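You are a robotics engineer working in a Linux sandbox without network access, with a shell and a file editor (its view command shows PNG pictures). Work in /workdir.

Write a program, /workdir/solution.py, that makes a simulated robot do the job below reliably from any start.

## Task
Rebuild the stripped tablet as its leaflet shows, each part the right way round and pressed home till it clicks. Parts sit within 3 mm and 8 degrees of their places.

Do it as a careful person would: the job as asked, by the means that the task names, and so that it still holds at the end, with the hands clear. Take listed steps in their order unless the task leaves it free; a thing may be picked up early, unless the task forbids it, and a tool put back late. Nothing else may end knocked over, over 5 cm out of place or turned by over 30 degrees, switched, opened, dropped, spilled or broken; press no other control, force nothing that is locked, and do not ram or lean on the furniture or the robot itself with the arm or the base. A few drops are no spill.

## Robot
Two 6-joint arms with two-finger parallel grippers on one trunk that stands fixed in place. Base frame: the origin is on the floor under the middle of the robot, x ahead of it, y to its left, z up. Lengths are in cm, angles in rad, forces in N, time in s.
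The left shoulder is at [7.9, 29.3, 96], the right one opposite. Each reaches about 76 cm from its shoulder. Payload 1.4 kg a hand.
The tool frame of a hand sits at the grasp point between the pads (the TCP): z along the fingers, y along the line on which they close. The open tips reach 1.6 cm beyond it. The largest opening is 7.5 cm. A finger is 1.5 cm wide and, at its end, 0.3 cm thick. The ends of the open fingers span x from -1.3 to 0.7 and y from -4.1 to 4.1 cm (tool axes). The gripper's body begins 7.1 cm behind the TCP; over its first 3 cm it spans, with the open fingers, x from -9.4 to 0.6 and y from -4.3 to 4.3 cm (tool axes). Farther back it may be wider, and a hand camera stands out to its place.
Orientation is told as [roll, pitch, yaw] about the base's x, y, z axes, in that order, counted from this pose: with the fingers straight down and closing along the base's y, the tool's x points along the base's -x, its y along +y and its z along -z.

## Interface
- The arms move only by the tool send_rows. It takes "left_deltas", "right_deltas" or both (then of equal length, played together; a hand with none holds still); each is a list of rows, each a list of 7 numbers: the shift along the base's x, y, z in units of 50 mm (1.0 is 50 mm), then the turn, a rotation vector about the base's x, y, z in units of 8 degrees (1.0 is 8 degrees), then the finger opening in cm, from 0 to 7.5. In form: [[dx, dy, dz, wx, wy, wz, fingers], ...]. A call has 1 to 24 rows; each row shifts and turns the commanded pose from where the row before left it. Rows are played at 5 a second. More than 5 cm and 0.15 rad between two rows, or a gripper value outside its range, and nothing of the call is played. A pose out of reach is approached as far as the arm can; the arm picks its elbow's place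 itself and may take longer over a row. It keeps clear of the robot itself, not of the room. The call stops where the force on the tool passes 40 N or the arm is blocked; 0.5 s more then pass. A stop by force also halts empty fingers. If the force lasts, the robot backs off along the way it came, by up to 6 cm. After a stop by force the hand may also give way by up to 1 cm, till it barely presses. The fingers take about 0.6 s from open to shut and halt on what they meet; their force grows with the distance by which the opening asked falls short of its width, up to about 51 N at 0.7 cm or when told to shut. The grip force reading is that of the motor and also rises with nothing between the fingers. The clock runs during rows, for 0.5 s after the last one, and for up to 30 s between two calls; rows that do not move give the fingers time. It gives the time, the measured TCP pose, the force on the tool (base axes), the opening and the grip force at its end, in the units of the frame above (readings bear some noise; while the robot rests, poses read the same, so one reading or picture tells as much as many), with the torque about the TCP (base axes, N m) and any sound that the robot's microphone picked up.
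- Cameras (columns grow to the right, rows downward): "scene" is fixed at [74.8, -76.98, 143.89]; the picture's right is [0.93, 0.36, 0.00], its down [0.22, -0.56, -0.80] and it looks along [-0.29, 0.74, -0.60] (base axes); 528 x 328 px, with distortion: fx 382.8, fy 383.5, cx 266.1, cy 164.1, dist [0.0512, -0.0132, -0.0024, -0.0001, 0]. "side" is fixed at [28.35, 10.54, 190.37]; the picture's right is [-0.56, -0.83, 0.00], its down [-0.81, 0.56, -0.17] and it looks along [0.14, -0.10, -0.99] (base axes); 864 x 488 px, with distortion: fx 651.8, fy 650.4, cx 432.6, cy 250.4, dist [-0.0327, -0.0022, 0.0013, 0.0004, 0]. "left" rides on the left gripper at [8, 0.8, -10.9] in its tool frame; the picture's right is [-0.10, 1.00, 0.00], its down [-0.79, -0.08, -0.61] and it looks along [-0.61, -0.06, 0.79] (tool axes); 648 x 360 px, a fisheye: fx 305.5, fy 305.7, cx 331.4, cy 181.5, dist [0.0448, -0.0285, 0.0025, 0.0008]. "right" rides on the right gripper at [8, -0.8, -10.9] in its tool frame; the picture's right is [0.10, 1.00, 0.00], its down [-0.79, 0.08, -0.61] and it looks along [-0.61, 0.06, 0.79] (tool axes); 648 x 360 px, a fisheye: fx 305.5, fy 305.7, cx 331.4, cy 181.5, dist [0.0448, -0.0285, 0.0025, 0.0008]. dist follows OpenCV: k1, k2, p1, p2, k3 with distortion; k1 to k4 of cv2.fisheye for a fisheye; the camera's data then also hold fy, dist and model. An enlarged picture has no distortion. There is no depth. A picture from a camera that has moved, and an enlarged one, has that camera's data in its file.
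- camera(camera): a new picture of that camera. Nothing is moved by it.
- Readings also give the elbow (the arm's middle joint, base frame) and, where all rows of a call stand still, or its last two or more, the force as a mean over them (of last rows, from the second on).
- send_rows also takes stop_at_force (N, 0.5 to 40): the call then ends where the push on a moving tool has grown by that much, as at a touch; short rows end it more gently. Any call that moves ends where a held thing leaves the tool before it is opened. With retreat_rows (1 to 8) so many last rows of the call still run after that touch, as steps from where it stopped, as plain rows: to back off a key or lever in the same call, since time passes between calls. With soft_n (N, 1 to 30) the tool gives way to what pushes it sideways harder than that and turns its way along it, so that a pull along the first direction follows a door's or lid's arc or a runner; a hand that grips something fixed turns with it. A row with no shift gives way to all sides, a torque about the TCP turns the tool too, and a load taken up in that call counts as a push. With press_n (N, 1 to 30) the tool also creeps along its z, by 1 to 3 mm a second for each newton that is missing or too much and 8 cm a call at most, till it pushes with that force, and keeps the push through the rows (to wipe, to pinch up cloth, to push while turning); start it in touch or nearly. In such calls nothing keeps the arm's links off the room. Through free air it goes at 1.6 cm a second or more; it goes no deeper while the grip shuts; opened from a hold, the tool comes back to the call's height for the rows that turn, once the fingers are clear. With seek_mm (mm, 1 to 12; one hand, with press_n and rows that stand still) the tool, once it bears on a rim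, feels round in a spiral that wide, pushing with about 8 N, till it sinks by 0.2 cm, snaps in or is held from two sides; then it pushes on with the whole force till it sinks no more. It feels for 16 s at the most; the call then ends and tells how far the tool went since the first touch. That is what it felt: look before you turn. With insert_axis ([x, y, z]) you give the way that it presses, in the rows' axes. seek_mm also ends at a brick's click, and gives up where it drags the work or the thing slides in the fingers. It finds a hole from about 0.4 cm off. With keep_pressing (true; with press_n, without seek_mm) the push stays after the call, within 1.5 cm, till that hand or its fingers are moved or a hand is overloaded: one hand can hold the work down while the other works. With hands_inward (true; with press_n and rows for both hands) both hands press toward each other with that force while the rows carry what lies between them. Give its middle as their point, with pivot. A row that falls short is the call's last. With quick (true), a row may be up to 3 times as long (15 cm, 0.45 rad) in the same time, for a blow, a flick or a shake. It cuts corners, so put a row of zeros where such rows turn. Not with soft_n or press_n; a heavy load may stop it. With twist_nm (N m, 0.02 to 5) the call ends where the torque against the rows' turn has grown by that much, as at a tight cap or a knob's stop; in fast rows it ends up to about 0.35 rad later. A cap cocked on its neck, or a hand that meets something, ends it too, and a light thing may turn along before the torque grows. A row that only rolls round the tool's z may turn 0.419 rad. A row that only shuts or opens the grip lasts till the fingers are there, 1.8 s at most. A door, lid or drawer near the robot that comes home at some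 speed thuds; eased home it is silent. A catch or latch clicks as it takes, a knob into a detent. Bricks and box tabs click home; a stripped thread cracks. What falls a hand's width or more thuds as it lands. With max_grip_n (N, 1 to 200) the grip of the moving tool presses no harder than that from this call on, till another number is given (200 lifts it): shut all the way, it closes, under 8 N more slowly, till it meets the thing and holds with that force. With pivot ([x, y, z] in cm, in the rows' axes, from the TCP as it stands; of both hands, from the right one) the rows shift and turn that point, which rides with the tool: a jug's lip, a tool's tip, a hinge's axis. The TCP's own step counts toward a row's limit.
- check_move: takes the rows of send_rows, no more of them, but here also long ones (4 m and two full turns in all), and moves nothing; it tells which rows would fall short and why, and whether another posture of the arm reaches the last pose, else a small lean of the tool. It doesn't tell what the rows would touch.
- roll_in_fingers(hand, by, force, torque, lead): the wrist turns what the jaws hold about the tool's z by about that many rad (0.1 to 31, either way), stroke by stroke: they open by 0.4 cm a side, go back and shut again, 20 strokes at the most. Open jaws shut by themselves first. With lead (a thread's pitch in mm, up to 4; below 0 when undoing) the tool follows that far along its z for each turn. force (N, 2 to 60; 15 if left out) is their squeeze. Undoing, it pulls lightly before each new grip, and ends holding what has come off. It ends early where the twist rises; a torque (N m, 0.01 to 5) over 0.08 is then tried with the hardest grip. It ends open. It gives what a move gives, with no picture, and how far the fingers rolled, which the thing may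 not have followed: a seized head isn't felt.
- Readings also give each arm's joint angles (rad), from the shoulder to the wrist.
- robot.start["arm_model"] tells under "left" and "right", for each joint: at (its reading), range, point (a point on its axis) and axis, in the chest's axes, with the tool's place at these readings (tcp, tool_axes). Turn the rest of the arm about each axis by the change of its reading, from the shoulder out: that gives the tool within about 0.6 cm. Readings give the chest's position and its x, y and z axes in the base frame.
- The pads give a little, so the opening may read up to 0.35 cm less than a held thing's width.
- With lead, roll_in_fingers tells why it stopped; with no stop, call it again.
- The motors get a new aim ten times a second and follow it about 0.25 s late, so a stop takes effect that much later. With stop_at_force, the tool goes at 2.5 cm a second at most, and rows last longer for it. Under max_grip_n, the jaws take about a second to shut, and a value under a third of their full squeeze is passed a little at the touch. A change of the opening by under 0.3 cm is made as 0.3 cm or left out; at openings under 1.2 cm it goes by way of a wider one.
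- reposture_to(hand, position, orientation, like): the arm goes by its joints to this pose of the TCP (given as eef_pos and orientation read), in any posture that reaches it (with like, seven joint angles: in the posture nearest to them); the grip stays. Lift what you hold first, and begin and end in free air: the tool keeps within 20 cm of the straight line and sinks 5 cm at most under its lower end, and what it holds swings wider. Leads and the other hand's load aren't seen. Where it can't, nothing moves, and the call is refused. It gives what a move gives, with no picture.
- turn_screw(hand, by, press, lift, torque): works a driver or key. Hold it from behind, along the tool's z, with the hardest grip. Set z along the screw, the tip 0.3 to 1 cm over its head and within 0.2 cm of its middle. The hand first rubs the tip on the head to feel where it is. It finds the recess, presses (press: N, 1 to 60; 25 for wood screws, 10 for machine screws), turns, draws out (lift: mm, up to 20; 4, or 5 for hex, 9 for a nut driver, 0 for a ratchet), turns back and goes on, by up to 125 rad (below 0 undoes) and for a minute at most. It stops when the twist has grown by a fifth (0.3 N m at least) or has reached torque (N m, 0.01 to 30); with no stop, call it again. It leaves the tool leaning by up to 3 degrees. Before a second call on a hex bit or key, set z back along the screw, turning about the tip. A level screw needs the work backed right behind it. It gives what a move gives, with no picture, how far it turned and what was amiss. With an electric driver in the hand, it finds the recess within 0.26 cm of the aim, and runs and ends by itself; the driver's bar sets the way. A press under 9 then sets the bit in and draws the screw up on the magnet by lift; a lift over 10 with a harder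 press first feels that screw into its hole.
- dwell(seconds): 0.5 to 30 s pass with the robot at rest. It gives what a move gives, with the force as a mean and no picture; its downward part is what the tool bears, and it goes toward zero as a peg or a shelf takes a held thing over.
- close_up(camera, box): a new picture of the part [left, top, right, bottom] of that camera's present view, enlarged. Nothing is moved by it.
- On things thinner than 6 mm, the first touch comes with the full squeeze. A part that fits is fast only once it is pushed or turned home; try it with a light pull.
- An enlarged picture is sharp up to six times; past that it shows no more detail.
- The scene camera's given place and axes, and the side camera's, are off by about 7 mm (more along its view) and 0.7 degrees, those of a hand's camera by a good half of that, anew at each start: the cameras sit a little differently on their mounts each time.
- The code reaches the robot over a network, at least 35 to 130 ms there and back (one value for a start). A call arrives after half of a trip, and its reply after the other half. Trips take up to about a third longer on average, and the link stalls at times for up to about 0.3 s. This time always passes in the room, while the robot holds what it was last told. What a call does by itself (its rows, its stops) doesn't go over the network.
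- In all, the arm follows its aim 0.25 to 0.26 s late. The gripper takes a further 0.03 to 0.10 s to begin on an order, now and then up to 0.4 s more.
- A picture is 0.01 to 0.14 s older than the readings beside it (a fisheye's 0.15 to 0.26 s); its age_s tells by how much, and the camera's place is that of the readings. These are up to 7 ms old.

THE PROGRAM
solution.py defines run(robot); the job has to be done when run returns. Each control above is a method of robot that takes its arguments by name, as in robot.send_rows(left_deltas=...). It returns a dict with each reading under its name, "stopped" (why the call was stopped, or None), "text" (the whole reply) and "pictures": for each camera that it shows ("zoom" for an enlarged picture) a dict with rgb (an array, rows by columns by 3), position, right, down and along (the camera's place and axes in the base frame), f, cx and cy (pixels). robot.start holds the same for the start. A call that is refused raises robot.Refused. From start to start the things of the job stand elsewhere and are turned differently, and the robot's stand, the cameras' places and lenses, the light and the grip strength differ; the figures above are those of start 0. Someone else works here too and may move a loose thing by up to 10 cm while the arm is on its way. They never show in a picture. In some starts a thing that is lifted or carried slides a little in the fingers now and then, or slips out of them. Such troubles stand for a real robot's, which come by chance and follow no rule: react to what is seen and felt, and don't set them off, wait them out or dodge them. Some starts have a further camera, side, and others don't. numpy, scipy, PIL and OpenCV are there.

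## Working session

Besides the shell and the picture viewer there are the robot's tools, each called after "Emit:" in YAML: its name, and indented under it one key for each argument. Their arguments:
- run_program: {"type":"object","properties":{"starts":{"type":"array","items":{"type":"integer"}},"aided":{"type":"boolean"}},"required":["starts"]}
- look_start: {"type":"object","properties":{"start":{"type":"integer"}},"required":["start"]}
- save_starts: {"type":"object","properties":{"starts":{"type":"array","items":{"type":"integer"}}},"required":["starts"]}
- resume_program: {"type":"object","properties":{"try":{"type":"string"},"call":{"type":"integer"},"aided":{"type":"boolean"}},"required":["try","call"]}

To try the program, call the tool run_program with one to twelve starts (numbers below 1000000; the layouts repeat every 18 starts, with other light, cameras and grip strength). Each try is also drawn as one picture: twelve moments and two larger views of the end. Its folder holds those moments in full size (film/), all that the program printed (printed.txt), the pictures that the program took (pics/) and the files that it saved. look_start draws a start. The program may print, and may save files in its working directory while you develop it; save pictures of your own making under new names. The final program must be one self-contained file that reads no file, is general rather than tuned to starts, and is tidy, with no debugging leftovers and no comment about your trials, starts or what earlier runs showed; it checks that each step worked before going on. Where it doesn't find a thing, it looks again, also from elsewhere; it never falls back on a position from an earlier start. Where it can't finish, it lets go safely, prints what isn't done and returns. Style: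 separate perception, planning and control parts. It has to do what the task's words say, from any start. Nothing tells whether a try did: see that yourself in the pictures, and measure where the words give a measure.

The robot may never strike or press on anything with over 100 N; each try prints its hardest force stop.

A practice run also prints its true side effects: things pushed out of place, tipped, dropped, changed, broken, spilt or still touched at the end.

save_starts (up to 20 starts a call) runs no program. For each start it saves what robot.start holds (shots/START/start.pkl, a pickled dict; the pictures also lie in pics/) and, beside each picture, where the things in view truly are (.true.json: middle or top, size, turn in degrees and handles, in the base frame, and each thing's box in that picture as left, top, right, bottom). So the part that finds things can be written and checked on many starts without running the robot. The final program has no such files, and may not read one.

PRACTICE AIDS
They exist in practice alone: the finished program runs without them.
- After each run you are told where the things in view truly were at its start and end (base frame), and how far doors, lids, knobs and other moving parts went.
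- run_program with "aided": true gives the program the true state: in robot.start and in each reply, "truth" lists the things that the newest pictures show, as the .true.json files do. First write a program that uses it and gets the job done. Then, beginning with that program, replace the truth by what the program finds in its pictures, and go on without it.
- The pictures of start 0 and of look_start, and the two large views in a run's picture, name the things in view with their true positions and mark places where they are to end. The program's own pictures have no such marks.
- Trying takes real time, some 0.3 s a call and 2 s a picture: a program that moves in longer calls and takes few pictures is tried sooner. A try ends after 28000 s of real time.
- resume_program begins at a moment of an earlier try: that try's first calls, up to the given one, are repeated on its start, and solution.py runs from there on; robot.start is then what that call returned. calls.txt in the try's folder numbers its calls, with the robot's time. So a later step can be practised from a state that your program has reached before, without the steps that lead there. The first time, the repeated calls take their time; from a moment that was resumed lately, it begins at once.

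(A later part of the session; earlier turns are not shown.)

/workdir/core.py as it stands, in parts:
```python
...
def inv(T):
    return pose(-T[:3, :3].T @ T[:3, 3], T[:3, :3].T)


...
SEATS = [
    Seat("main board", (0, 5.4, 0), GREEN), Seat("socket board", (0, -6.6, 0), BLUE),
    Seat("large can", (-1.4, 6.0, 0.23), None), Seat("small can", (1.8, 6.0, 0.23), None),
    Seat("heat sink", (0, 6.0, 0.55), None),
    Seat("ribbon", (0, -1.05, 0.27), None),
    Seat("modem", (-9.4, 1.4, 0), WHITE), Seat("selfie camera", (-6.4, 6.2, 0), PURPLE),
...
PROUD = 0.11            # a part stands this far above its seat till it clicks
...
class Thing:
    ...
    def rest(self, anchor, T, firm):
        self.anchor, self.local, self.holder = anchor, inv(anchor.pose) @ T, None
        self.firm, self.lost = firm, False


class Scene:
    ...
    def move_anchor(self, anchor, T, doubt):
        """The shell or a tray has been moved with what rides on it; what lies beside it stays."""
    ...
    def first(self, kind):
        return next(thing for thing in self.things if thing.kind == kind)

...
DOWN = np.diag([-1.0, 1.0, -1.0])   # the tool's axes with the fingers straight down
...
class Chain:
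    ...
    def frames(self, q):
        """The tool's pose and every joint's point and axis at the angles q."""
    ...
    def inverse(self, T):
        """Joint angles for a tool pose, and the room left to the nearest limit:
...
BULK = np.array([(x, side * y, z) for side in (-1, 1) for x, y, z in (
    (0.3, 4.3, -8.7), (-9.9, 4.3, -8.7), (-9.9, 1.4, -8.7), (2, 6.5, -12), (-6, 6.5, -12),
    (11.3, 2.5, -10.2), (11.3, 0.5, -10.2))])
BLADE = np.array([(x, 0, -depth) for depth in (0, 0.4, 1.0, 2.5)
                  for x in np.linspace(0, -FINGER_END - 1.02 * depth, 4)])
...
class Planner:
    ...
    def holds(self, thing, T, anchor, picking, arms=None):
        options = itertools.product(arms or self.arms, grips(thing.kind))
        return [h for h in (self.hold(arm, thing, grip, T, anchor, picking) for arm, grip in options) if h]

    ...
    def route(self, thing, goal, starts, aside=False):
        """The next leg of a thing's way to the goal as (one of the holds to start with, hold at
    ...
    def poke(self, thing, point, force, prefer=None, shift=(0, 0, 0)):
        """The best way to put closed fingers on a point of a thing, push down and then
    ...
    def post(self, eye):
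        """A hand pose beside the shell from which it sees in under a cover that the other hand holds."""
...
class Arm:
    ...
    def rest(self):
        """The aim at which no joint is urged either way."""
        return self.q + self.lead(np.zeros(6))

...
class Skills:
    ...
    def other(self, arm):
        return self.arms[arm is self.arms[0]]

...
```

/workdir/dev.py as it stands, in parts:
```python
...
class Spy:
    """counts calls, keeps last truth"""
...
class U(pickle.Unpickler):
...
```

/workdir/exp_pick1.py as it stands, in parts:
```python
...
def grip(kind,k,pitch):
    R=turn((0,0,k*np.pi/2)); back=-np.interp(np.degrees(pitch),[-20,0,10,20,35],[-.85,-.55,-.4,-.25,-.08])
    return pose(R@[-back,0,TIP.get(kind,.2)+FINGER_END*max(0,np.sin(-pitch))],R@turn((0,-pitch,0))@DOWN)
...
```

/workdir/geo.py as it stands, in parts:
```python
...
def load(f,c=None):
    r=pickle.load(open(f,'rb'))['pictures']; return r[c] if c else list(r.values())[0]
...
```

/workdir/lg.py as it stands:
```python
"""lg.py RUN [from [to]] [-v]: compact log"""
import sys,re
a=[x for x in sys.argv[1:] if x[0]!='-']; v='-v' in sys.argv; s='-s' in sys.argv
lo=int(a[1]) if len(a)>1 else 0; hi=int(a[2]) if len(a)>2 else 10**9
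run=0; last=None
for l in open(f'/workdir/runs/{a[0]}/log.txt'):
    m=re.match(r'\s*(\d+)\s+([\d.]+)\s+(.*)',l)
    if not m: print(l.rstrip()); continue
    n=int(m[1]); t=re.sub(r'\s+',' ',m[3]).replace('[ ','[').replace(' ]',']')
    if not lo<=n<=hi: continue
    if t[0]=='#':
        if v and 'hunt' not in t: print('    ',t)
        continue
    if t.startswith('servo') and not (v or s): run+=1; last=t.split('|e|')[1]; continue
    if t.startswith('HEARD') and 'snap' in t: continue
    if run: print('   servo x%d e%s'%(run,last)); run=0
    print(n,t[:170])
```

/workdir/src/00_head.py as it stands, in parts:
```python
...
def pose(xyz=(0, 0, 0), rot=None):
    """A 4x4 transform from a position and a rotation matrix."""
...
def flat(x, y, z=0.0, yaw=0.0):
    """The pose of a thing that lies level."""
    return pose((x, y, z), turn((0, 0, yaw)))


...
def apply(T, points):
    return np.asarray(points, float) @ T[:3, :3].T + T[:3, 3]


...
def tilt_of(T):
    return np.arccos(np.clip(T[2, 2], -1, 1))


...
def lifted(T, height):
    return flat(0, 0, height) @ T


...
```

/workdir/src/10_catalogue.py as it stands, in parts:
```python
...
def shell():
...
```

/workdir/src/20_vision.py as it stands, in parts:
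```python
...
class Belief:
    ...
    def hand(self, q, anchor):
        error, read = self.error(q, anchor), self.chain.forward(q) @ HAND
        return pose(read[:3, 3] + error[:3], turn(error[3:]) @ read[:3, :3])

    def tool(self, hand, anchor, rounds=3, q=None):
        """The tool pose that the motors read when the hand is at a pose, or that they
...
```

View /workdir/runs/047_start153/film.png

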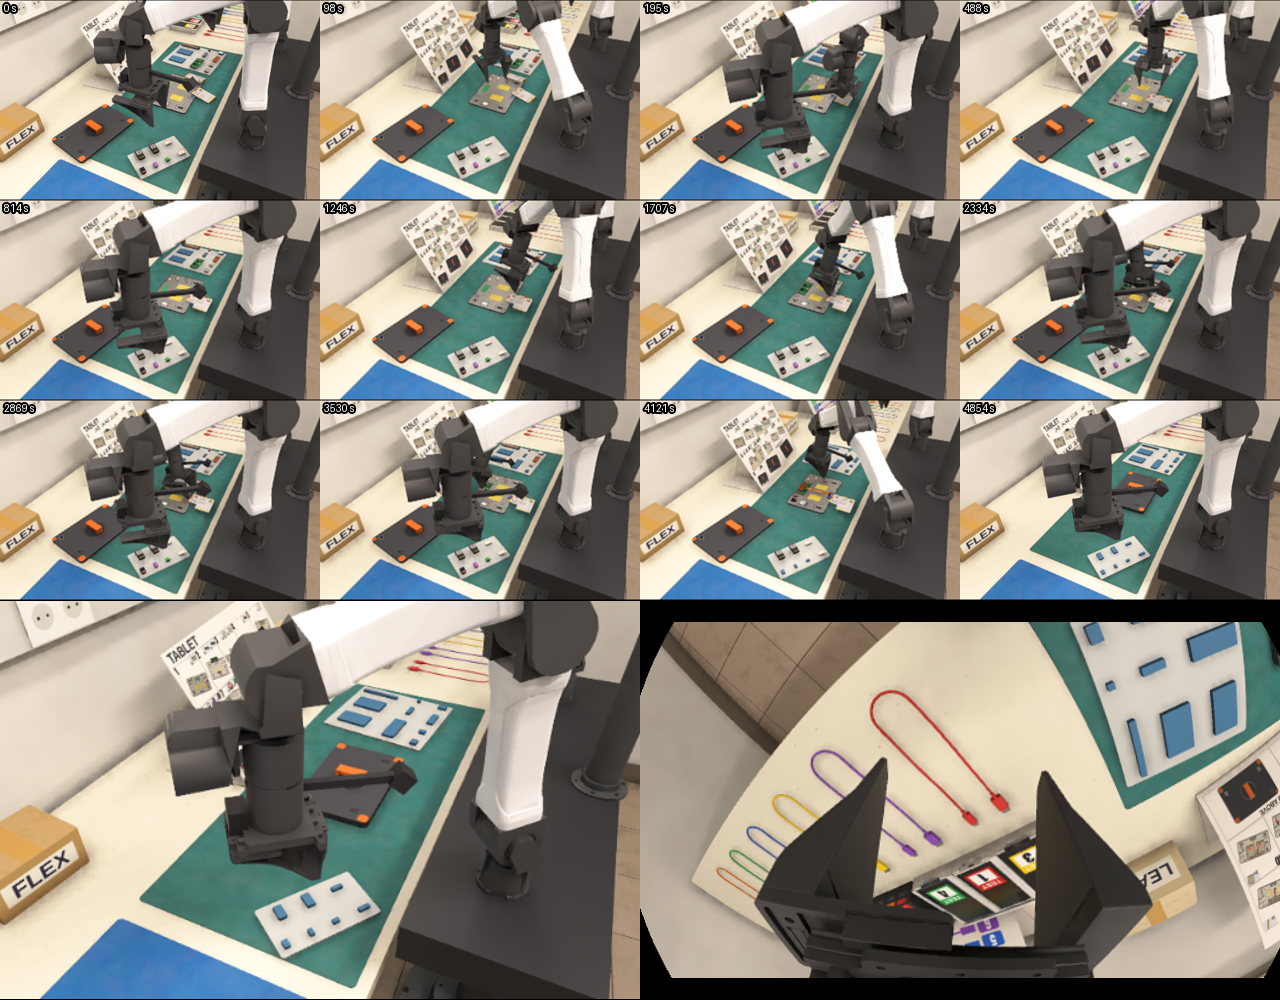

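```bash
cd /workdir && python lg.py 047_start153 0 60 -v | cut -c1-120 | head -90
```

```text
     #1 locate shell scene 0.65 853
     #2 locate large tray scene 0.81 1124
     #3 locate small tray scene 0.70 424
     #4 locate cover scene 0.78 342
     #4 locate cover scene 0.81 358
30 mount left [-0.661 -0.102 -0.272]
     #11 sight 0.79 2156
42 mount right [-0.265 0.113 0.016]
     #12 sight 0.83 2367
     #13 sight 0.71 1047
46 oddity 0.326 [41.001 -6.939 74.95]
46 found battery 0.94 [36.229 -9.151 74.803] yaw 84 tilt 11
46 CHECKPOINT 46 surveyed pics 26 real 202s cpu 82s
46 == clear battery [36.229 -9.151 74.803]
46 route right cost 0.1 + 0.1 pitch 10 at [0. 0.4 0.24] w 5.6 open 6.6 7.5 [0. -12.5 -0.35 -0. -0. -1.571] tilt 0.00
     #14 sight 0.88 1089
     #14 measure battery 0.86 526
     #14 measure battery 0.86 530
     #15 sight 0.88 802
     #15 measure battery 0.91 559
     #15 measure battery 0.91 559
51 servo [0.73 0.53 0.013 -0.045 0.01] z -0.25 |e| 4.8
     #16 sight 0.84 843
     #16 measure battery 0.92 563
     #16 measure battery 0.92 563
53 servo [0.122 0.11 -0.002 -0.018 0.001] z -0.12 |e| 1.1
     #17 sight 0.80 468
     #17 measure battery 0.93 569
     #17 measure battery 0.92 568
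56 servo [0.109 0.132 0.002 -0.02 -0.003] z -0.06 |e| 0.7
     #18 sight 0.80 432
     #18 measure battery 0.93 511
     #18 measure battery 0.93 512
58 closed w 5.52 tips at [-0.003 0.498 0.145]
```

```bash
cd /workdir && cat t65.py | head -30; cat > t70.py <<'E'
import dev,pickle,numpy as np
from dev import *
class R: start={}; Refused=Exception
Spy(R())
job,n,_=U(open('runs/047_start146/ck/1372.pkl','rb')).load()
pl,sc=job.planner,job.scene
cover=sc.first('cover')
print(job.shell.pose[:3,3],cover.pose[:3,3])
def skel(arm,hand):
    q=arm.chain.inverse(arm.belief.tool(hand,job.shell,1))[0]
    T,pts,_=arm.chain.frames(q)
    links=np.vstack([np.linspace(a,b,5) for a,b in zip(pts[1:],pts[2:])])
    return np.vstack([apply(hand,BULK),apply(hand,BLADE[:1]),links])
def gap(a,A,b,B):
    P,Q=skel(a,A),skel(b,B); return np.linalg.norm(P[:,None]-Q[None],axis=2).min()
for x,y in ((2.3,-10.2),(5.1,-5.9),(8,-6)):
    cover.local=inv(job.shell.pose)@flat(66.3,26.8,74.0,-np.pi/2)
    sc.move_anchor(job.shell,sc.mat@flat(x,y,0,0.06),0.3)
    cover.rest(job.shell,flat(66.3,26.8,74.0,-np.pi/2),False)
    home=job.home(SEATS[-1])
    starts=pl.holds(cover,cover.pose,cover.anchor,True)
    r=pl.route(cover,lifted(home,PROUD),starts)
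    s,e,a,final=r
    print('shell',job.shell.pose[:3,3],'route',s.arm.side,s.cost,e.cost,final,e.pose[:3,3])
    for arm in job.arms:
        eye=job.other(arm); post=pl.post(eye)
        hs=pl.holds(cover,home,job.shell,False,[arm])
        print(arm.side,'post',post[:3,3],'holds',[(int(np.degrees(tilt_of(h.grip.hand@pose(rot=DOWN)))),round(h.cost+h.grip.cost,1),round(gap(arm,home@h.grip.hand,eye,post),1)) for h in sorted(hs,key=lambda h:h.cost+h.grip.cost)[:9]])
    cover.rest(job.shell,home,False)
    for arm in job.arms:
        p=pl.poke(cover,apply(home,(0,0,3.1)),30,arm); eye=job.other(p.arm)
        print(' poke prefer',arm.side,'->',p.arm.side,gap(p.arm,p.hand,eye,pl.post(eye)))
E
python t70.py
```

```text
import dev,core,time,sys
from dev import *
class S: pass
SPY[0]=S(); cv2.setNumThreads(1)
J,n,N0=U(open('runs/038_start109/ck/1045.pkl','rb')).load()
th=[t for t in J.scene.things if t.kind=='battery' and not t.fixed][0]
print(J.scene.mat[:3,3],J.planner.berth[:3,3],MAT_MIDDLE,MAT_HALF,th.model.size)
for x,y,yaw in((22.5,-2,178),(22.5,-2,90),(21,-2,90),(22,25,130),(24,29,0),(22,-29,90),(27,0,0)):
    th.rest(th.anchor,flat(x,y,74.1,np.radians(yaw)),False)
    t0=time.time()
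    hs=J.planner.holds(th,th.pose,th.anchor,True)
    hs.sort(key=lambda h:h.cost+h.grip.cost)
    c,sh=J.planner.haul(th)
    print((x,y,yaw),len(hs),[('%.1f'%(h.cost+h.grip.cost),h.arm.side[0],(th.pose@h.grip.hand)[:3,2].round(2)) for h in hs[:2]],'haul %.1f'%c,sh,'%.1fs'%(time.time()-t0))
    if sh is not None:
        grid=np.array(list(itertools.product((-1,0,1),repeat=2)))
        sp=grid*np.maximum(th.model.size[:2]/2-1.3,0); sp=np.c_[sp,th.model.height(sp)]
        ps=[J.planner.poke(th,apply(th.pose,s),6,shift=sh) for s in sp]; ps=[p for p in ps if p]
        if ps: p=min(ps,key=lambda p:p.cost); print('    poke',len(ps),'%.1f'%p.cost,p.arm.side,p.hand[:3,3],p.hand[:3,2],'%.1fs'%(time.time()-t0))
        else: print('    no poke')
[47.682 -3.803 74.55 ] [75.377 26.406 74.2  ]
shell [47.651 -3.758 74.55 ] route left 4.636608147964461 0.11612310914608454 True [47.651 -3.758 74.79 ]
left post [ 40.254 -21.207  89.497] holds [(19, np.float64(1.3), np.float64(10.7)), (27, np.float64(1.6), np.float64(11.0)), (27, np.float64(2.0), np.float64(11.1)), (27, np.float64(2.0), np.float64(10.9)), (19, np.float64(2.0), np.float64(10.8)), (27, np.float64(2.1), np.float64(13.1)), (27, np.float64(2.4), np.float64(11.0)), (27, np.float64(2.5), np.float64(11.3)), (19, np.float64(4.2), np.float64(10.9))]
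right post [37.981 12.029 89.488] holds [(10, np.float64(0.1), np.float64(10.8)), (10, np.float64(0.4), np.float64(10.5)), (19, np.float64(0.5), np.float64(10.4)), (10, np.float64(0.7), np.float64(9.9)), (10, np.float64(0.8), np.float64(10.2)), (19, np.float64(0.8), np.float64(10.7)), (19, np.float64(0.8), np.float64(10.2)), (19, np.float64(1.1), np.float64(11.3)), (19, np.float64(1.2), np.float64(11.1))]
 poke prefer left -> left 10.071467396328307
 poke prefer right -> right 10.073021736336203
shell [51.967 -6.534 74.55 ] route left 4.946267106974247 1.0257124932107204 True [51.967 -6.534 74.79 ]
left post [ 44.569 -23.984  89.497] holds [(34, np.float64(5.9), np.float64(11.3)), (38, np.float64(6.5), np.float64(11.4)), (38, np.float64(6.8), np.float64(11.0)), (38, np.float64(7.3), np.float64(11.4)), (34, np.float64(7.4), np.float64(11.2)), (38, np.float64(10.0), np.float64(11.4))]
right post [42.296  9.253 89.488] holds [(19, np.float64(0.5), np.float64(10.4)), (19, np.float64(0.8), np.float64(10.7)), (19, np.float64(0.8), np.float64(10.2)), (19, np.float64(1.2), np.float64(10.2)), (27, np.float64(1.6), np.float64(10.5)), (10, np.float64(1.8), np.float64(8.9)), (27, np.float64(1.9), np.float64(10.6)), (27, np.float64(1.9), np.float64(10.4)), (19, np.float64(2.1), np.float64(11.1))]
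 poke prefer left -> right 12.427903036681393
 poke prefer right -> right 12.427903036681393
shell [51.883 -9.434 74.55 ] route left 6.746078075524339 4.220274947226036 True [51.883 -9.434 74.79 ]
left post [ 44.485 -26.884  89.497] holds [(38, np.float64(10.9), np.float64(10.9))]
right post [42.212  6.352 89.488] holds [(19, np.float64(0.4), np.float64(10.4)), (10, np.float64(0.8), np.float64(10.2)), (19, np.float64(0.8), np.float64(10.7)), (19, np.float64(0.8), np.float64(10.2)), (0, np.float64(0.9), np.float64(8.1)), (19, np.float64(1.1), np.float64(11.3)), (19, np.float64(1.2), np.float64(11.1)), (19, np.float64(1.2), np.float64(10.2)), (10, np.float64(1.2), np.float64(10.5))]
 poke prefer left -> right 7.886781729950707
 poke prefer right -> right 7.886781729950707
```

```bash
cd /workdir && cat src/20_vision.py
```

```text
# ============================================================================
# Perception
# ============================================================================
# Bodies are (model, pose) pairs. Everything here works in the camera's frame
# unless a camera pose is passed along.

class Picture:
    """A picture with its lens. `hidden` marks pixels that the fingers cover."""

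    def __init__(self, data):
        self.rgb = np.asarray(data["rgb"]).astype(np.float32)
        self.shape = self.rgb.shape[:2]
        self.f = np.array([data["f"], data.get("fy", data["f"])], float)
        self.c = np.array([data["cx"], data["cy"]], float)
        self.lens = data.get("model")
        self.dist = np.array(data["dist"], float) if self.lens else None
        axes = np.c_[data["right"], data["down"], data["along"]]
        self.told = pose(data["position"], Rotation.from_matrix(axes).as_matrix())
        self.hidden = np.zeros(self.shape, bool)
        self.outlines_only, self._levels = False, {}

    def stencil(self, colour):
        """A copy that shows only where the picture has the hue of a reddish colour."""
        seen, wanted = (np.log((rgb[..., :1] + 30) / (rgb[..., 1:] + 30)) for rgb in (self.rgb, np.array(colour)))
        share = np.clip(((seen / wanted).min(2) - 0.3) / 0.45, 0, 1)
        twin = copy.copy(self)
        twin.rgb, twin.outlines_only, twin._levels = np.dstack([60 * share] * 3).astype(np.float32), True, {}
        return twin

    def project(self, points):
        points = np.asarray(points, float)
        xy = points[..., :2] / np.maximum(points[..., 2:], 0.5)
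        r2 = (xy ** 2).sum(-1, keepdims=True)
        if self.lens == "fisheye":
            r = np.sqrt(r2) + 1e-9
            a = np.arctan(r)
            xy = xy * a * np.polyval(np.r_[self.dist[3::-1], 1], np.minimum(a, 1.25) ** 2) / r
        elif self.lens:
            k1, k2, p1, p2, k3 = self.dist
            r2, x, y = np.minimum(r2, 1.5), xy[..., :1], xy[..., 1:]
            xy = xy * np.polyval([k3, k2, k1, 1], r2) + np.concatenate(
                [2 * p1 * x * y + p2 * (r2 + 2 * x * x), p1 * (r2 + 2 * y * y) + 2 * p2 * x * y], -1)
        return xy * self.f + self.c

    def shows(self, uv, margin=0):
        """Which pixels lie in the picture and clear of the fingers."""
        h, w = self.shape
        u, v = uv[..., 0], uv[..., 1]
        inside = (u >= margin) & (v >= margin) & (u < w - 1 - margin) & (v < h - 1 - margin)
        return inside & ~self.hidden[np.clip(v, 0, h - 1).astype(int), np.clip(u, 0, w - 1).astype(int)]

    def blurred(self, scale):
        if scale not in self._levels:
            self._levels[scale] = cv2.GaussianBlur(self.rgb, (0, 0), 0.8 * scale)
        return self._levels[scale]

    def pattern(self):
        """The pixels at which the colour changes sharply."""
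        fine = self.blurred(1)
        change = np.linalg.norm(cv2.morphologyEx(fine, cv2.MORPH_GRADIENT, np.ones((3, 3))), axis=2)
        return change > 4 * np.median(change) + 0.03 * np.linalg.norm(fine, axis=2)


def sample(image, uv, interpolation=cv2.INTER_LINEAR):
    """The image's values at an array of pixel places."""
    grid = uv.reshape(len(uv), -1, 2).astype(np.float32)
    out = cv2.remap(image, grid, None, interpolation, borderMode=cv2.BORDER_REPLICATE)
    return out.reshape(uv.shape[:-1] + image.shape[2:])


def facing(model, T):
    """A body as the camera sees it: from below it shows its bare underside."""
    return (model, T) if inv(T)[2, 3] > 0.2 else (model.underside, T @ pose(rot=turn((0, np.pi, 0))))


def render(picture, bodies, project=None, shape=None):
    """Paint bodies from the lowest up, by default as the picture would show them. Returns colours
    and, per pixel, the number of the face that shows: 2 * block for a top, one more for a side."""
    project, shape = project or picture.project, shape or picture.shape
    bodies = [facing(*body) for body in bodies]
    colours = np.empty(shape + (3,), np.float32)
    colours[:] = MAT
    faces = np.full(shape, -1, np.float32)
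    firsts = np.cumsum([0] + [len(model.blocks) for model, _ in bodies])

    def paint(uv, colour, light, face):
        outline = np.round(np.clip(uv, -4000, 4000) * 16).astype(np.int32)
        cv2.fillConvexPoly(colours, outline, [light * value for value in colour], shift=4)
        cv2.fillConvexPoly(faces, outline, float(face), shift=4)

    up = min(bodies, key=lambda body: body[0].level)[1][:3, 2]
    for k in np.argsort([up @ T[:3, 3] + model.level for model, T in bodies], kind="stable"):
        model, T = bodies[k]
        shade = 0.45 * (picture.told[2, :3] @ T[:3, 2]) ** 2
        for index, b in enumerate(model.blocks, firsts[k]):
            n = len(b.outline)
            points = apply(T, np.c_[np.r_[b.outline, b.foot], np.repeat([b.z1, b.z0], n)])
            if points[:, 2].max() < 1:
                continue
            uv = project(points)
            if (uv.max(0) < 0).any() or (uv.min(0) > shape[::-1]).any():
                continue
            if b.z1 > b.z0:
                paint(cv2.convexHull(uv.astype(np.float32))[:, 0], b.colour, 1 - shade, 2 * index + 1)
            paint(uv[:n], b.colour, 0.55 + shade, 2 * index)
    return colours, faces


def edge_points(model, T):
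    """A body's edges as rows of point, tangent, face and whether it is shiny,
    with the two upright edges that bound a part as the camera sees it."""
    rows = np.c_[model.points, model.tangents, 2 * model.owner + model.lower, model.shiny]
    if model.level == 0:
        index = int(np.argmax([np.ptp(b.outline, axis=0).prod() * (b.z1 - b.z0) for b in model.blocks]))
        b, eye = model.blocks[index], complex(*inv(T)[:2, 3])
        bearings = np.angle(1 - b.outline @ (1, 1j) / eye)
        rows = np.vstack([rows] + [(*b.outline[corner], z, 0, 0, way, 2 * index + 1, b.shiny)
                                   for corner, way in ((bearings.argmin(), 1), (bearings.argmax(), -1))
                                   for z in np.arange(b.z0 + 0.08, b.z1 - 0.05, 0.08)])
    return np.c_[apply(T, rows[:, :3]), rows[:, 3:6] @ T[:3, :3].T, rows[:, 6:]]


Edges = namedtuple("Edges", "points normals places strength")
Fit = namedtuple("Fit", "pose score count covariance evidence")


def find_edges(picture, group, context, scale, reach):
    """Where the picture shows the edges that the group's bodies should make.

    For each visible edge point, up to three places along its normal (as
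    normal . pixel) at which the colour changes in the expected way."""
    shape = tuple(int(np.ceil(n / scale)) for n in picture.shape)
    colours, faces = render(picture, group + context * (not picture.outlines_only), lambda p: picture.project(p) / scale, shape)
    parts, first = [], 0
    for model, T in (facing(*body) for body in group):
        per_point = 0.1 * picture.f[0] / max(np.linalg.norm(T[:3, 3]), 8.0)
        rows = edge_points(model, T)[::max(1, int(round(3.5 * scale / per_point)))]
        rows[:, 6] += 2 * first
        parts.append(rows)
        first += len(model.blocks)
    rows = np.vstack(parts)
    uv = picture.project(rows[:, :3])
    keep = (rows[:, 2] > 2) & picture.shows(uv, 2 * scale)
    rows, uv = rows[keep], uv[keep]
    if len(rows) < 4:
        return None
    along = unit(picture.project(rows[:, :3] + 0.01 * rows[:, 3:6]) - uv)
    normals = np.c_[-along[:, 1], along[:, 0]]
    probe = uv[:, None] / scale + normals[:, None] * np.array([-1.2, 1.9])[:, None]
    face, colour = sample(faces, probe, cv2.INTER_NEAREST), sample(colours, probe, cv2.INTER_NEAREST)
    change = colour[:, 1] - colour[:, 0]
    contrast = np.linalg.norm(change, axis=1)
    any_sign = (face[:, 1] < 0) | (rows[:, 7] > 0)
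    own = (face[:, 0] == rows[:, 6]) | (face[:, 0] == rows[:, 6] + 1) & (rows[:, 6] % 2 == 0)
    keep = own & (face[:, 1] != face[:, 0]) & (any_sign | (contrast > 38))
    if picture.outlines_only:
        keep &= face[:, 1] < 0
        any_sign[:], change[:] = False, -1
    keep &= picture.shows(uv + 3 * scale * normals) & picture.shows(uv - 3 * scale * normals)
    if keep.sum() < 4:
        return None
    rows, uv, along, normals, change, any_sign = (a[keep] for a in (rows, uv, along, normals, change, any_sign))

    offsets = np.arange(-reach - 2, reach + 3) * scale
    grid = (uv[:, None, None] + normals[:, None, None] * offsets[:, None, None]
            + along[:, None, None] * (np.array([-1.3, 0, 1.3]) * scale)[:, None])
    profile = sample(picture.blurred(scale), grid).mean(2)
    slope = profile[:, 2:] - profile[:, :-2]
    size = np.linalg.norm(slope, axis=2)
    agree = (slope * unit(change)[:, None]).sum(2)
    response = np.where(any_sign[:, None], size, np.maximum(agree, 0))
    left, mid, right = response[:, :-2], response[:, 1:-1], response[:, 2:]
    peak = (mid > left) & (mid >= right) & (mid > 9) & (mid > 0.55 * size[:, 1:-1])
    peak &= mid > 0.25 * mid.max(1, keepdims=True)
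    shift = 0.5 * (left - right) / np.minimum(left - 2 * mid + right, -1e-6)
    best = np.argsort(-mid * peak, axis=1)[:, :3]
    places = np.take_along_axis(offsets[2:-2] + shift * scale, best, 1) + (uv * normals).sum(1)[:, None]
    strength = np.take_along_axis(np.minimum(mid / 30, 1) * peak, best, 1)
    return Edges(rows[:, :3], normals, places, strength)


def fit(picture, group, pivot, sigma, context=(), slack=0.3, start=None, riders=()):
    """Move a rigid group of bodies till its edges lie on the picture's.

    The group's poses are given relative to the frame `pivot`, whose expected
    pose in the camera's frame is known to `sigma` (three shifts and three
    turns in that frame). `slack` is how far off the first guess may look, in
    cm. `context` stays put and `riders` move along; both may hide edges. The
    result holds the fitted pivot, the share of edges that matched, their number,
    the remaining uncertainty, and how many more distinct edges matched than missed."""
    T = pivot if start is None else start
    prior = np.diag(1 / np.square(sigma))
    pixels = slack * picture.f[0] / np.linalg.norm((T @ group[0][1])[:3, 3])
    scales = [s for s in (8, 4, 2) if pixels > 3 * s]
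    stages = [(s, 7, 4.0) for s in scales] + [(1, 7, 3.0), (1, 4, 1.2)]
    for scale, reach, width in stages:
        edges = find_edges(picture, [(m, T @ P) for m, P in group],
                           [*context, *((m, T @ P) for m, P in riders)], scale, reach)
        if edges is None:
            return Fit(T, 0.0, 0, np.diag(np.square(sigma)), 0)
        local = apply(inv(T), edges.points)
        for tolerance in np.geomspace(width, 0.9, 6) * scale:
            points = apply(T, local)
            uv = picture.project(points)
            gaps = edges.places - (uv * edges.normals).sum(1)[:, None]
            weights = edges.strength / (1 + (gaps / tolerance) ** 2) ** 2
            choice = weights.argmax(1)[:, None]
            gap, weight = np.take_along_axis(gaps, choice, 1)[:, 0], np.take_along_axis(weights, choice, 1)[:, 0]
            pull = np.stack([((picture.project(points + 0.01 * axis) - uv) * edges.normals).sum(1) / 0.01
                             for axis in T[:3, :3].T], 1)
            J = np.c_[pull, np.cross(local, pull)]
            weight = weight / (1.5 * scale) ** 2
            information = J.T @ (J * weight[:, None]) + prior
            T = T @ step(np.linalg.solve(information, J.T @ (weight * gap) - prior @ unstep(inv(pivot) @ T)))
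    hit = ((np.abs(gaps) < 1.5) & (edges.strength > 0)).any(1)
    weakest = eigh(*(n.T @ n + 2 * np.eye(2) for n in (edges.normals[hit], edges.normals)))[0][0]
    score = min(hit.mean(), 0.45 + weakest)     # edges of one direction alone prove little
    evidence = len(np.unique(uv[hit] // 5, axis=0)) * (2 - 1 / max(score, 0.55))
    return Fit(T, score, int(hit.sum()), np.linalg.inv(information), evidence)


def edge_field(rgb, floor):
    """Colour gradients of about unit length, with hue weighed above brightness."""
    log = np.log(cv2.GaussianBlur(rgb, (0, 0), 1.0) + 25)
    channels = cv2.transform(log, np.array([[0.33, 0.34, 0.33], [1.4, -1.4, 0], [0.6, 0.6, -1.2]]))
    gx, gy = (cv2.Sobel(channels, cv2.CV_32F, dx, 1 - dx, scale=1 / 8) for dx in (1, 0))
    size = np.sqrt((gx ** 2 + gy ** 2).sum(2, keepdims=True) + floor ** 2)
    return gx / size, gy / size


def unsigned(gx, gy):
    """An edge field's directions with their angles doubled, so that either contrast counts alike."""
    return np.dstack([(gx ** 2 - gy ** 2).sum(2), 2 * (gx * gy).sum(2)])


def search(picture, camera, group, centre, reach, yaws, density, count=3, on_mat=True, ignore=False):
    """Likely poses of a level group within `reach` of `centre` (its frame's place in the
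    base frame), best first, as (score, pose). `ignore` marks pixels that don't count."""
    radius = max(model.radius + np.linalg.norm(P[:2, 3]) for model, P in group) + 3 / density
    model, P = group[0]
    plane = centre[2] + P[2, 3] + model.blocks[0].z1
    eye, view = camera[:3, 3], inv(camera)
    half, span = int(radius * density) + 1, int(reach * density) + 1
    axis = np.arange(-half - span, half + span + 1) / density
    ground = np.stack(np.broadcast_arrays(centre[0] + axis[:, None], centre[1] + axis, plane), -1)
    points = apply(view, ground)
    uv = picture.project(points)
    seen = picture.shows(uv) & (points[..., 2] > 2)
    if not seen.any():
        return []
    shrink = picture.f[0] / np.median(np.linalg.norm(points[seen], axis=1)) / density
    top = sample(picture.blurred(max(1, int(0.5 * shrink))), uv)
    seen = cv2.erode(seen.astype(np.float32), np.ones((5, 5)))
    seen *= 1 - 0.8 * sample(np.zeros(picture.shape, np.float32) + ignore, uv)
    field = edge_field(top, 0.025)
    field = [g * seen[..., None] for g in (*field, unsigned(*field))]

    def onto_plane(points):
        rays = points @ camera[:3, :3].T
        spot = eye[:2] + rays[:, :2] * (plane - eye[2]) / np.minimum(rays[:, 2:], -0.1)
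        return ((spot - centre[:2]) * density + half)[:, ::-1] * 2 + 0.5

    found, size = [], 2 * half + 1
    for yaw in yaws:
        T = view @ flat(*centre, yaw)
        colours, faces = render(picture, [(m, T @ P) for m, P in group], onto_plane, (2 * size, 2 * size))
        template = edge_field(cv2.resize(colours, (size, size), interpolation=cv2.INTER_AREA), 0.04)
        if not on_mat:      # on unknown ground the outline may have any contrast
            inside = cv2.resize((faces >= 0).astype(np.float32), (size, size), interpolation=cv2.INTER_AREA)
            outline = unsigned(*edge_field(np.dstack([60 + 120 * inside] * 3), 0.08))
            template = [g * cv2.erode(inside, np.ones((5, 5)))[..., None] for g in template] + [outline]
        energy = sum((g ** 2).sum(2) for g in template)
        match = sum(cv2.matchTemplate(a, b, cv2.TM_CCORR) for a, b in zip(field, template))
        match /= cv2.matchTemplate(seen, energy, cv2.TM_CCORR) + 0.25 * energy.sum()
        for _ in range(min(count, 4)):
            i, j = np.unravel_index(match.argmax(), match.shape)
            found.append((1.25 * match[i, j], flat(centre[0] + (i - span) / density,
                                                   centre[1] + (j - span) / density, centre[2], yaw)))
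            cv2.circle(match, (int(j), int(i)), int(0.4 * half) + 1, -1.0, -1)
    found.sort(key=lambda item: -item[0])
    best = []
    for score, T in found:
        if all(apart(T, U) > 0.4 * radius or abs(wrap(yaw_of(T) - yaw_of(U))) > 0.6 for _, U in best):
            best.append((score, T))
        if len(best) == count:
            break
    return best


def outlines(picture, bodies):
    """The pixels on and next to the edges of some bodies."""
    faces, kernel = render(picture, bodies)[1], np.ones((7, 7))
    return cv2.dilate(faces, kernel) != cv2.erode(faces, kernel)


def strange_edges(picture, bodies):
    """The pixels that show an edge, however faint, where the first body's grey floor should be bare."""
    floors = [2 * k for k, b in enumerate(bodies[0][0].blocks) if b.colour == GREY]
    bare = np.isin(render(picture, bodies)[1], floors) & ~picture.hidden
    change = cv2.morphologyEx(np.log(picture.blurred(1.5) + 25), cv2.MORPH_GRADIENT, np.ones((3, 3)))
    change = np.linalg.norm(change, axis=2)
    return (cv2.erode(bare.astype(np.uint8), np.ones((11, 11))) > 0) & (change > 3 * np.median(change) + 0.02)


def likeness(picture, model, T):
    """How well the colours on a body's upturned faces match the picture's, from 0 to 1."""
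    model, T = facing(model, T)
    colours, faces = render(picture, [(model, T)])
    faces[picture.hidden] = -1
    sides = (0, 1) if abs(picture.told[2, :3] @ T[:3, 2]) < 0.8 else (0,)
    ratios, areas = [], []
    matt = {b.colour for b in model.blocks if b.z1 > b.z0 or not b.shiny}
    for colour, side in itertools.product(sorted(matt), sides):
        where = np.isin(faces, [2 * k + side for k, b in enumerate(model.blocks) if b.colour == colour])
        if where.sum() >= 12:
            ratios.append(np.log((np.median(picture.rgb[where], 0) + 30) / (colours[where][0] + 30)))
            areas.append(where.sum())
    if not ratios:
        return 0.0
    ratios, weights = np.array(ratios), np.power(areas, 0.25)
    light = ratios.mean(1)
    tint = np.linalg.norm(ratios - light[:, None], axis=1)
    light -= np.clip(np.average(light, weights=weights), -0.35, 0.35)
    return float(np.exp(-np.average((tint / 0.3) ** 2 + (light / 0.5) ** 2, weights=weights)))


def way_round(picture, model, T):
    """How much better a picture shows a body at T than turned half round: about 1 for sure, -1 for
    surely not, and 0 if what tells the two apart is out of sight."""
    (this, faces), (other, others) = (render(picture, [(model, U)]) for U in (T, T @ flat(0, 0, 0, np.pi)))
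    shown = ((faces >= 0) & (others >= 0) & ~picture.hidden)[..., None].astype(np.float32)
    scale = np.clip(0.08 * picture.f[0] / T[2, 3], 1, 3)

    def detail(image):
        fine, coarse = (cv2.GaussianBlur(image * shown, (0, 0), sigma)
                        / (cv2.GaussianBlur(shown, (0, 0), sigma)[..., None] + 0.01) for sigma in (scale, 5 * scale))
        return (fine - coarse) * shown

    gain = ((this * shown).sum() + 1) / ((picture.rgb * shown).sum() + 1)
    difference, seen = detail((this - other) / 2), detail(gain * picture.rgb - (this + other) / 2)
    return (difference * seen).sum() / ((difference ** 2).sum() + 4e5)


def clutter(picture, model, T):
    """The share of a body's bare faces, its underside and flanks, on which the picture shows a pattern.
    For the heat sink's top it is the other way round: that should show its fins."""
    shown, T = facing(model, T)
    faces, kernel = render(picture, [(shown, T)])[1], np.ones((7, 7))
    inner = (faces >= 0) & (cv2.dilate(faces, kernel) == cv2.erode(faces, kernel)) & ~picture.hidden
    if shown is MODELS["heat sink"]:
        return max(0, 0.25 - 3 * (picture.pattern & inner).sum() / (inner.sum() + 30))
    bare = inner & ((faces % 2 == 1) | (shown is not model))
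    return (picture.pattern & bare).sum() / (inner.sum() + 30)


# The hand's frame has the tool's axes and lies midway between the fingertips,
# at the corner that faces the camera. FINGER holds one finger's corners in it.
HAND = pose((0.5, 0, 1.6))
FINGER_END = 0.95       # width of a finger's flat end
FINGER_ROUNDING = 0.11  # how far that end lies beyond the outline that the camera sees
FINGER = np.array([(x, y, z) for z, near, far, thick in ((0.05, 0.06, -1.0, 0.33), (-8.7, 0.3, -9.9, 2.5))
                   for x in (near, far) for y in (-0.04, thick)])
PALM = np.array(list(itertools.product((0.3, -10.0), (-6.5, 6.5), (-8.5, -12.0))))


def hide_hand(picture, mount, width):
    """Mark what the fingers and the palm cover, for a camera at `mount` in the hand."""
    mask = np.zeros(picture.shape, np.uint8)
    for corners in ((FINGER + (0, width / 2, 0)) * (1, side, 1) for side in (-1, 1)):
        paint_hull(mask, picture, apply(inv(mount), corners))
    paint_hull(mask, picture, apply(inv(mount), PALM))
    picture.hidden = cv2.dilate(mask, np.ones((5, 5))) > 0


def paint_hull(mask, picture, corners):
    share = np.linspace(0, 1, 5)[:, None, None, None]
    points = (share * corners[:, None] + (1 - share) * corners).reshape(-1, 3)
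    uv = np.clip(picture.project(points), -3000, 3000).astype(np.int32)
    cv2.fillConvexPoly(mask, cv2.convexHull(uv), 1)


def find_fingertips(pictures, mount, width):
    """The camera's true place in the hand, from pictures of the open fingers over
    different ground: only the fingers are dark in all of them. None if they don't show."""
    picture = pictures[0]
    bright = cv2.GaussianBlur(np.max([p.rgb[..., 1] for p in pictures], 0), (0, 0), 0.7)
    rays = []
    for side in (-1, 1):
        tip = picture.project(apply(inv(mount), (0, side * width / 2, 0)))
        for reach, up in ((90, 1), (40, 4)):
            corner = tip.round().astype(int) - reach
            patch = cv2.getRectSubPix(bright, (2 * reach + 1,) * 2, (corner + reach).tolist())
            patch = cv2.resize(patch, None, fx=up, fy=up, interpolation=cv2.INTER_CUBIC)
            low, high = np.percentile(patch, (2, 60))
            _, labels = cv2.connectedComponents((patch < (low + high) / 2).astype(np.uint8))
            if high < 1.5 * low or not labels[-1].any():
                return None
            finger = labels == np.bincount(labels[-1][labels[-1] > 0]).argmax()
            top = np.flatnonzero(finger.any(1))[0]
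            rows = np.arange(top + 7 * up, top + 21 * up)
            if top == 0 or rows[-1] >= len(finger):
                return None
            inner = [np.flatnonzero(finger[row])[0 if side > 0 else -1] - 0.5 * side for row in rows]
            tip = np.array([np.polyval(np.polyfit(rows, inner, 1), top) + 0.5, top]) / up - 0.5 + corner
        rays.append(mount[:3, :3] @ np.r_[(tip - picture.c) / picture.f, 1])
    depths = np.linalg.lstsq(np.c_[-rays[0], rays[1]], (0, width, 0), rcond=None)[0]
    place = -(depths[0] * rays[0] + depths[1] * rays[1]) / 2 - (0, 0, FINGER_ROUNDING)
    skew = np.linalg.norm(depths[1] * rays[1] - depths[0] * rays[0] - (0, width, 0))
    return pose(place, mount[:3, :3]) if np.linalg.norm(place - mount[:3, 3]) < 2.5 and skew < 0.15 else None


class Anchor:
    """The frame of something that mostly stays put: a first guess of its pose, and
    how far off that may be, which grows whenever the thing may have been pushed."""

    SIGMA = np.array((1.5, 1.5, 0.1, 0.001, 0.001, 0.05))

    def __init__(self, guess):
        self.pose = guess
        self.renew()

    def renew(self):
        """Count the guess as a new one, of whose error earlier sightings tell nothing."""
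        self.variance, self.token = 1.0, object()

    def jolt(self, distance):
        self.variance += (distance / self.SIGMA[0]) ** 2


class Belief:
    """How far a hand truly lies from where its motors read it.

    A Gaussian process over the sightings of anchors: steady offsets of the joints,
    the hand and the base, a part that changes with posture, a part that drifts
    from look to look, and the error of each anchor's own guess."""

    JOINT, HAND, BASE = (0.01, 0.01, 0.015, 0.02, 0.02, 0.04), (0.4,) * 3 + (0.04,) * 3, (0.3,) * 3 + (0.005,) * 3
    POSTURE, DRIFT = np.repeat([0.3, 0.008], 3), np.repeat([0.08, 0.004], 3)
    MEMORY = 60

    def __init__(self, chain):
        self.chain, self.sightings, self.looks = chain, [], 0

    def _describe(self, q, anchor):
        hand = self.chain.forward(q) @ HAND
        steady = np.hstack([self.chain.jacobian(q) * self.JOINT,
                            np.kron(np.eye(2), hand[:3, :3]) * self.HAND, np.diag(self.BASE)])
        own = np.eye(6)
        own[:3, 3:] = np.cross(np.eye(3), hand[:3, 3] - anchor.pose[:3, 3]).T
        return q, self.looks, anchor.token, anchor.variance, steady, own * anchor.SIGMA

    def _kernel(self, these, those):
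        q, t, token, variance, steady, own = zip(*these)
        q2, t2, token2, variance2, steady2, own2 = zip(*those)
        distance = np.linalg.norm(np.array(q)[:, None] - np.array(q2), axis=2)
        later = np.abs(np.subtract.outer(t, t2))
        same = np.array([[a is b for b in token2] for a in token]) * np.minimum.outer(variance, variance2)
        return (np.vstack(steady) @ np.vstack(steady2).T
                + np.kron(same, np.ones((6, 6))) * (np.vstack(own) @ np.vstack(own2).T)
                + np.kron(np.exp(-distance ** 2 / 0.5), np.diag(self.POSTURE ** 2))
                + np.kron(np.exp(-later / 3 - distance / 0.4), np.diag(self.DRIFT ** 2)))

    def note(self, q, anchor, hand, covariance):
        """At the joint angles q the hand was seen at `hand`, taking the anchor's guess as true."""
        self.looks += 1
        read = self.chain.forward(q) @ HAND
        error = np.r_[hand[:3, 3] - read[:3, 3], rotvec(hand[:3, :3] @ read[:3, :3].T)]
        if len(self.sightings) >= self.MEMORY:
            angles = np.array([s[0][0] for s in self.sightings])
            gaps = np.linalg.norm(angles[:, None] - angles, axis=2) + np.tril(np.full((len(angles),) * 2, 9.0))
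            del self.sightings[gaps[:-10].min(1).argmin()]
        self.sightings.append((self._describe(q, anchor), error, covariance))
        inputs, errors, noises = zip(*self.sightings)
        self.precision = np.linalg.inv(self._kernel(inputs, inputs) + block_diag(*noises))
        self.weights = self.precision @ np.concatenate(errors)

    def knows(self, anchor):
        return any(inputs[2] is anchor.token for inputs, _, _ in self.sightings)

    def error(self, q, anchor):
        if not self.sightings:
            return np.zeros(6)
        return self._kernel([self._describe(q, anchor)], [s[0] for s in self.sightings]) @ self.weights

    def doubt(self, q, anchor):
        """The standard deviation that is left in the error."""
        this = [self._describe(q, anchor)]
        covariance = self._kernel(this, this)
        if self.sightings:
            cross = self._kernel(this, [s[0] for s in self.sightings])
            covariance -= cross @ self.precision @ cross.T
        return np.sqrt(np.abs(np.diag(covariance)) + self.DRIFT ** 2)

    def hand(self, q, anchor):
        error, read = self.error(q, anchor), self.chain.forward(q) @ HAND
        return pose(read[:3, 3] + error[:3], turn(error[3:]) @ read[:3, :3])

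    def tool(self, hand, anchor, rounds=3, q=None):
        """The tool pose that the motors read when the hand is at a pose, or that they
        would read if the error stayed as it is at the angles q."""
        tool = hand @ inv(HAND)
        for _ in range(rounds if q is None else 1):
            error = self.error(self.chain.inverse(tool)[0] if q is None else q, anchor)
            tool = pose(hand[:3, 3] - error[:3], turn(-error[3:]) @ hand[:3, :3]) @ inv(HAND)
        return tool

    def joints(self, hand, anchor):
        return self.chain.solve(self.tool(hand, anchor))
```

```bash
cd /workdir && grep -h "WAY.*cover" runs/04[1-7]*/log.txt | awk '{print $4}' | sort -n | uniq -c | head -30; grep -c "other way round" runs/04[1-7]*/log.txt | grep -v ":0"; python lg.py 047_start146 1392 1416 -v | grep "#\|WAY" | cut -c1-80
```

```text
      1 -2.32
      1 -2.31
      2 -1.83
      1 -1.80
      1 -1.79
      1 -1.67
      1 -1.64
      1 -1.62
      1 -1.60
      1 -1.57
      1 -1.40
      2 -1.06
      1 -1.05
      1 -0.79
      1 -0.78
      1 -0.77
      2 -0.75
      1 -0.74
      1 -0.73
      1 -0.70
      2 -0.69
      1 -0.67
      1 -0.66
      1 -0.32
      1 -0.22
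      1 -0.17
      1 -0.16
      1 -0.06
      1 -0.01
      1 -0.00
runs/041_start130/log.txt:10
     #407 sight 0.00 0
     #407 measure cover 0.22 207
     #407 measure cover 0.94 810
1392 WAY 0.00 cover
     #408 sight 0.00 0
     #408 measure cover 0.88 662
     #409 sight 0.00 0
     #409 measure cover 0.48 401
     #409 measure cover 0.42 354
1400 WAY -0.16 cover
     #410 sight 0.00 0
     #410 measure cover 0.51 376
     #410 measure cover 0.52 381
1402 WAY -0.06 cover
     #411 sight 0.00 0
     #411 measure cover 0.54 418
     #411 measure cover 0.54 416
     #412 sight 0.00 0
     #412 measure cover 0.60 433
     #412 measure cover 0.60 433
     #413 sight 0.00 0
     #413 measure cover 0.55 411
     #413 measure cover 0.55 415
     #414 sight 0.00 0
     #414 measure cover 0.58 379
     #414 measure cover 0.58 379
```

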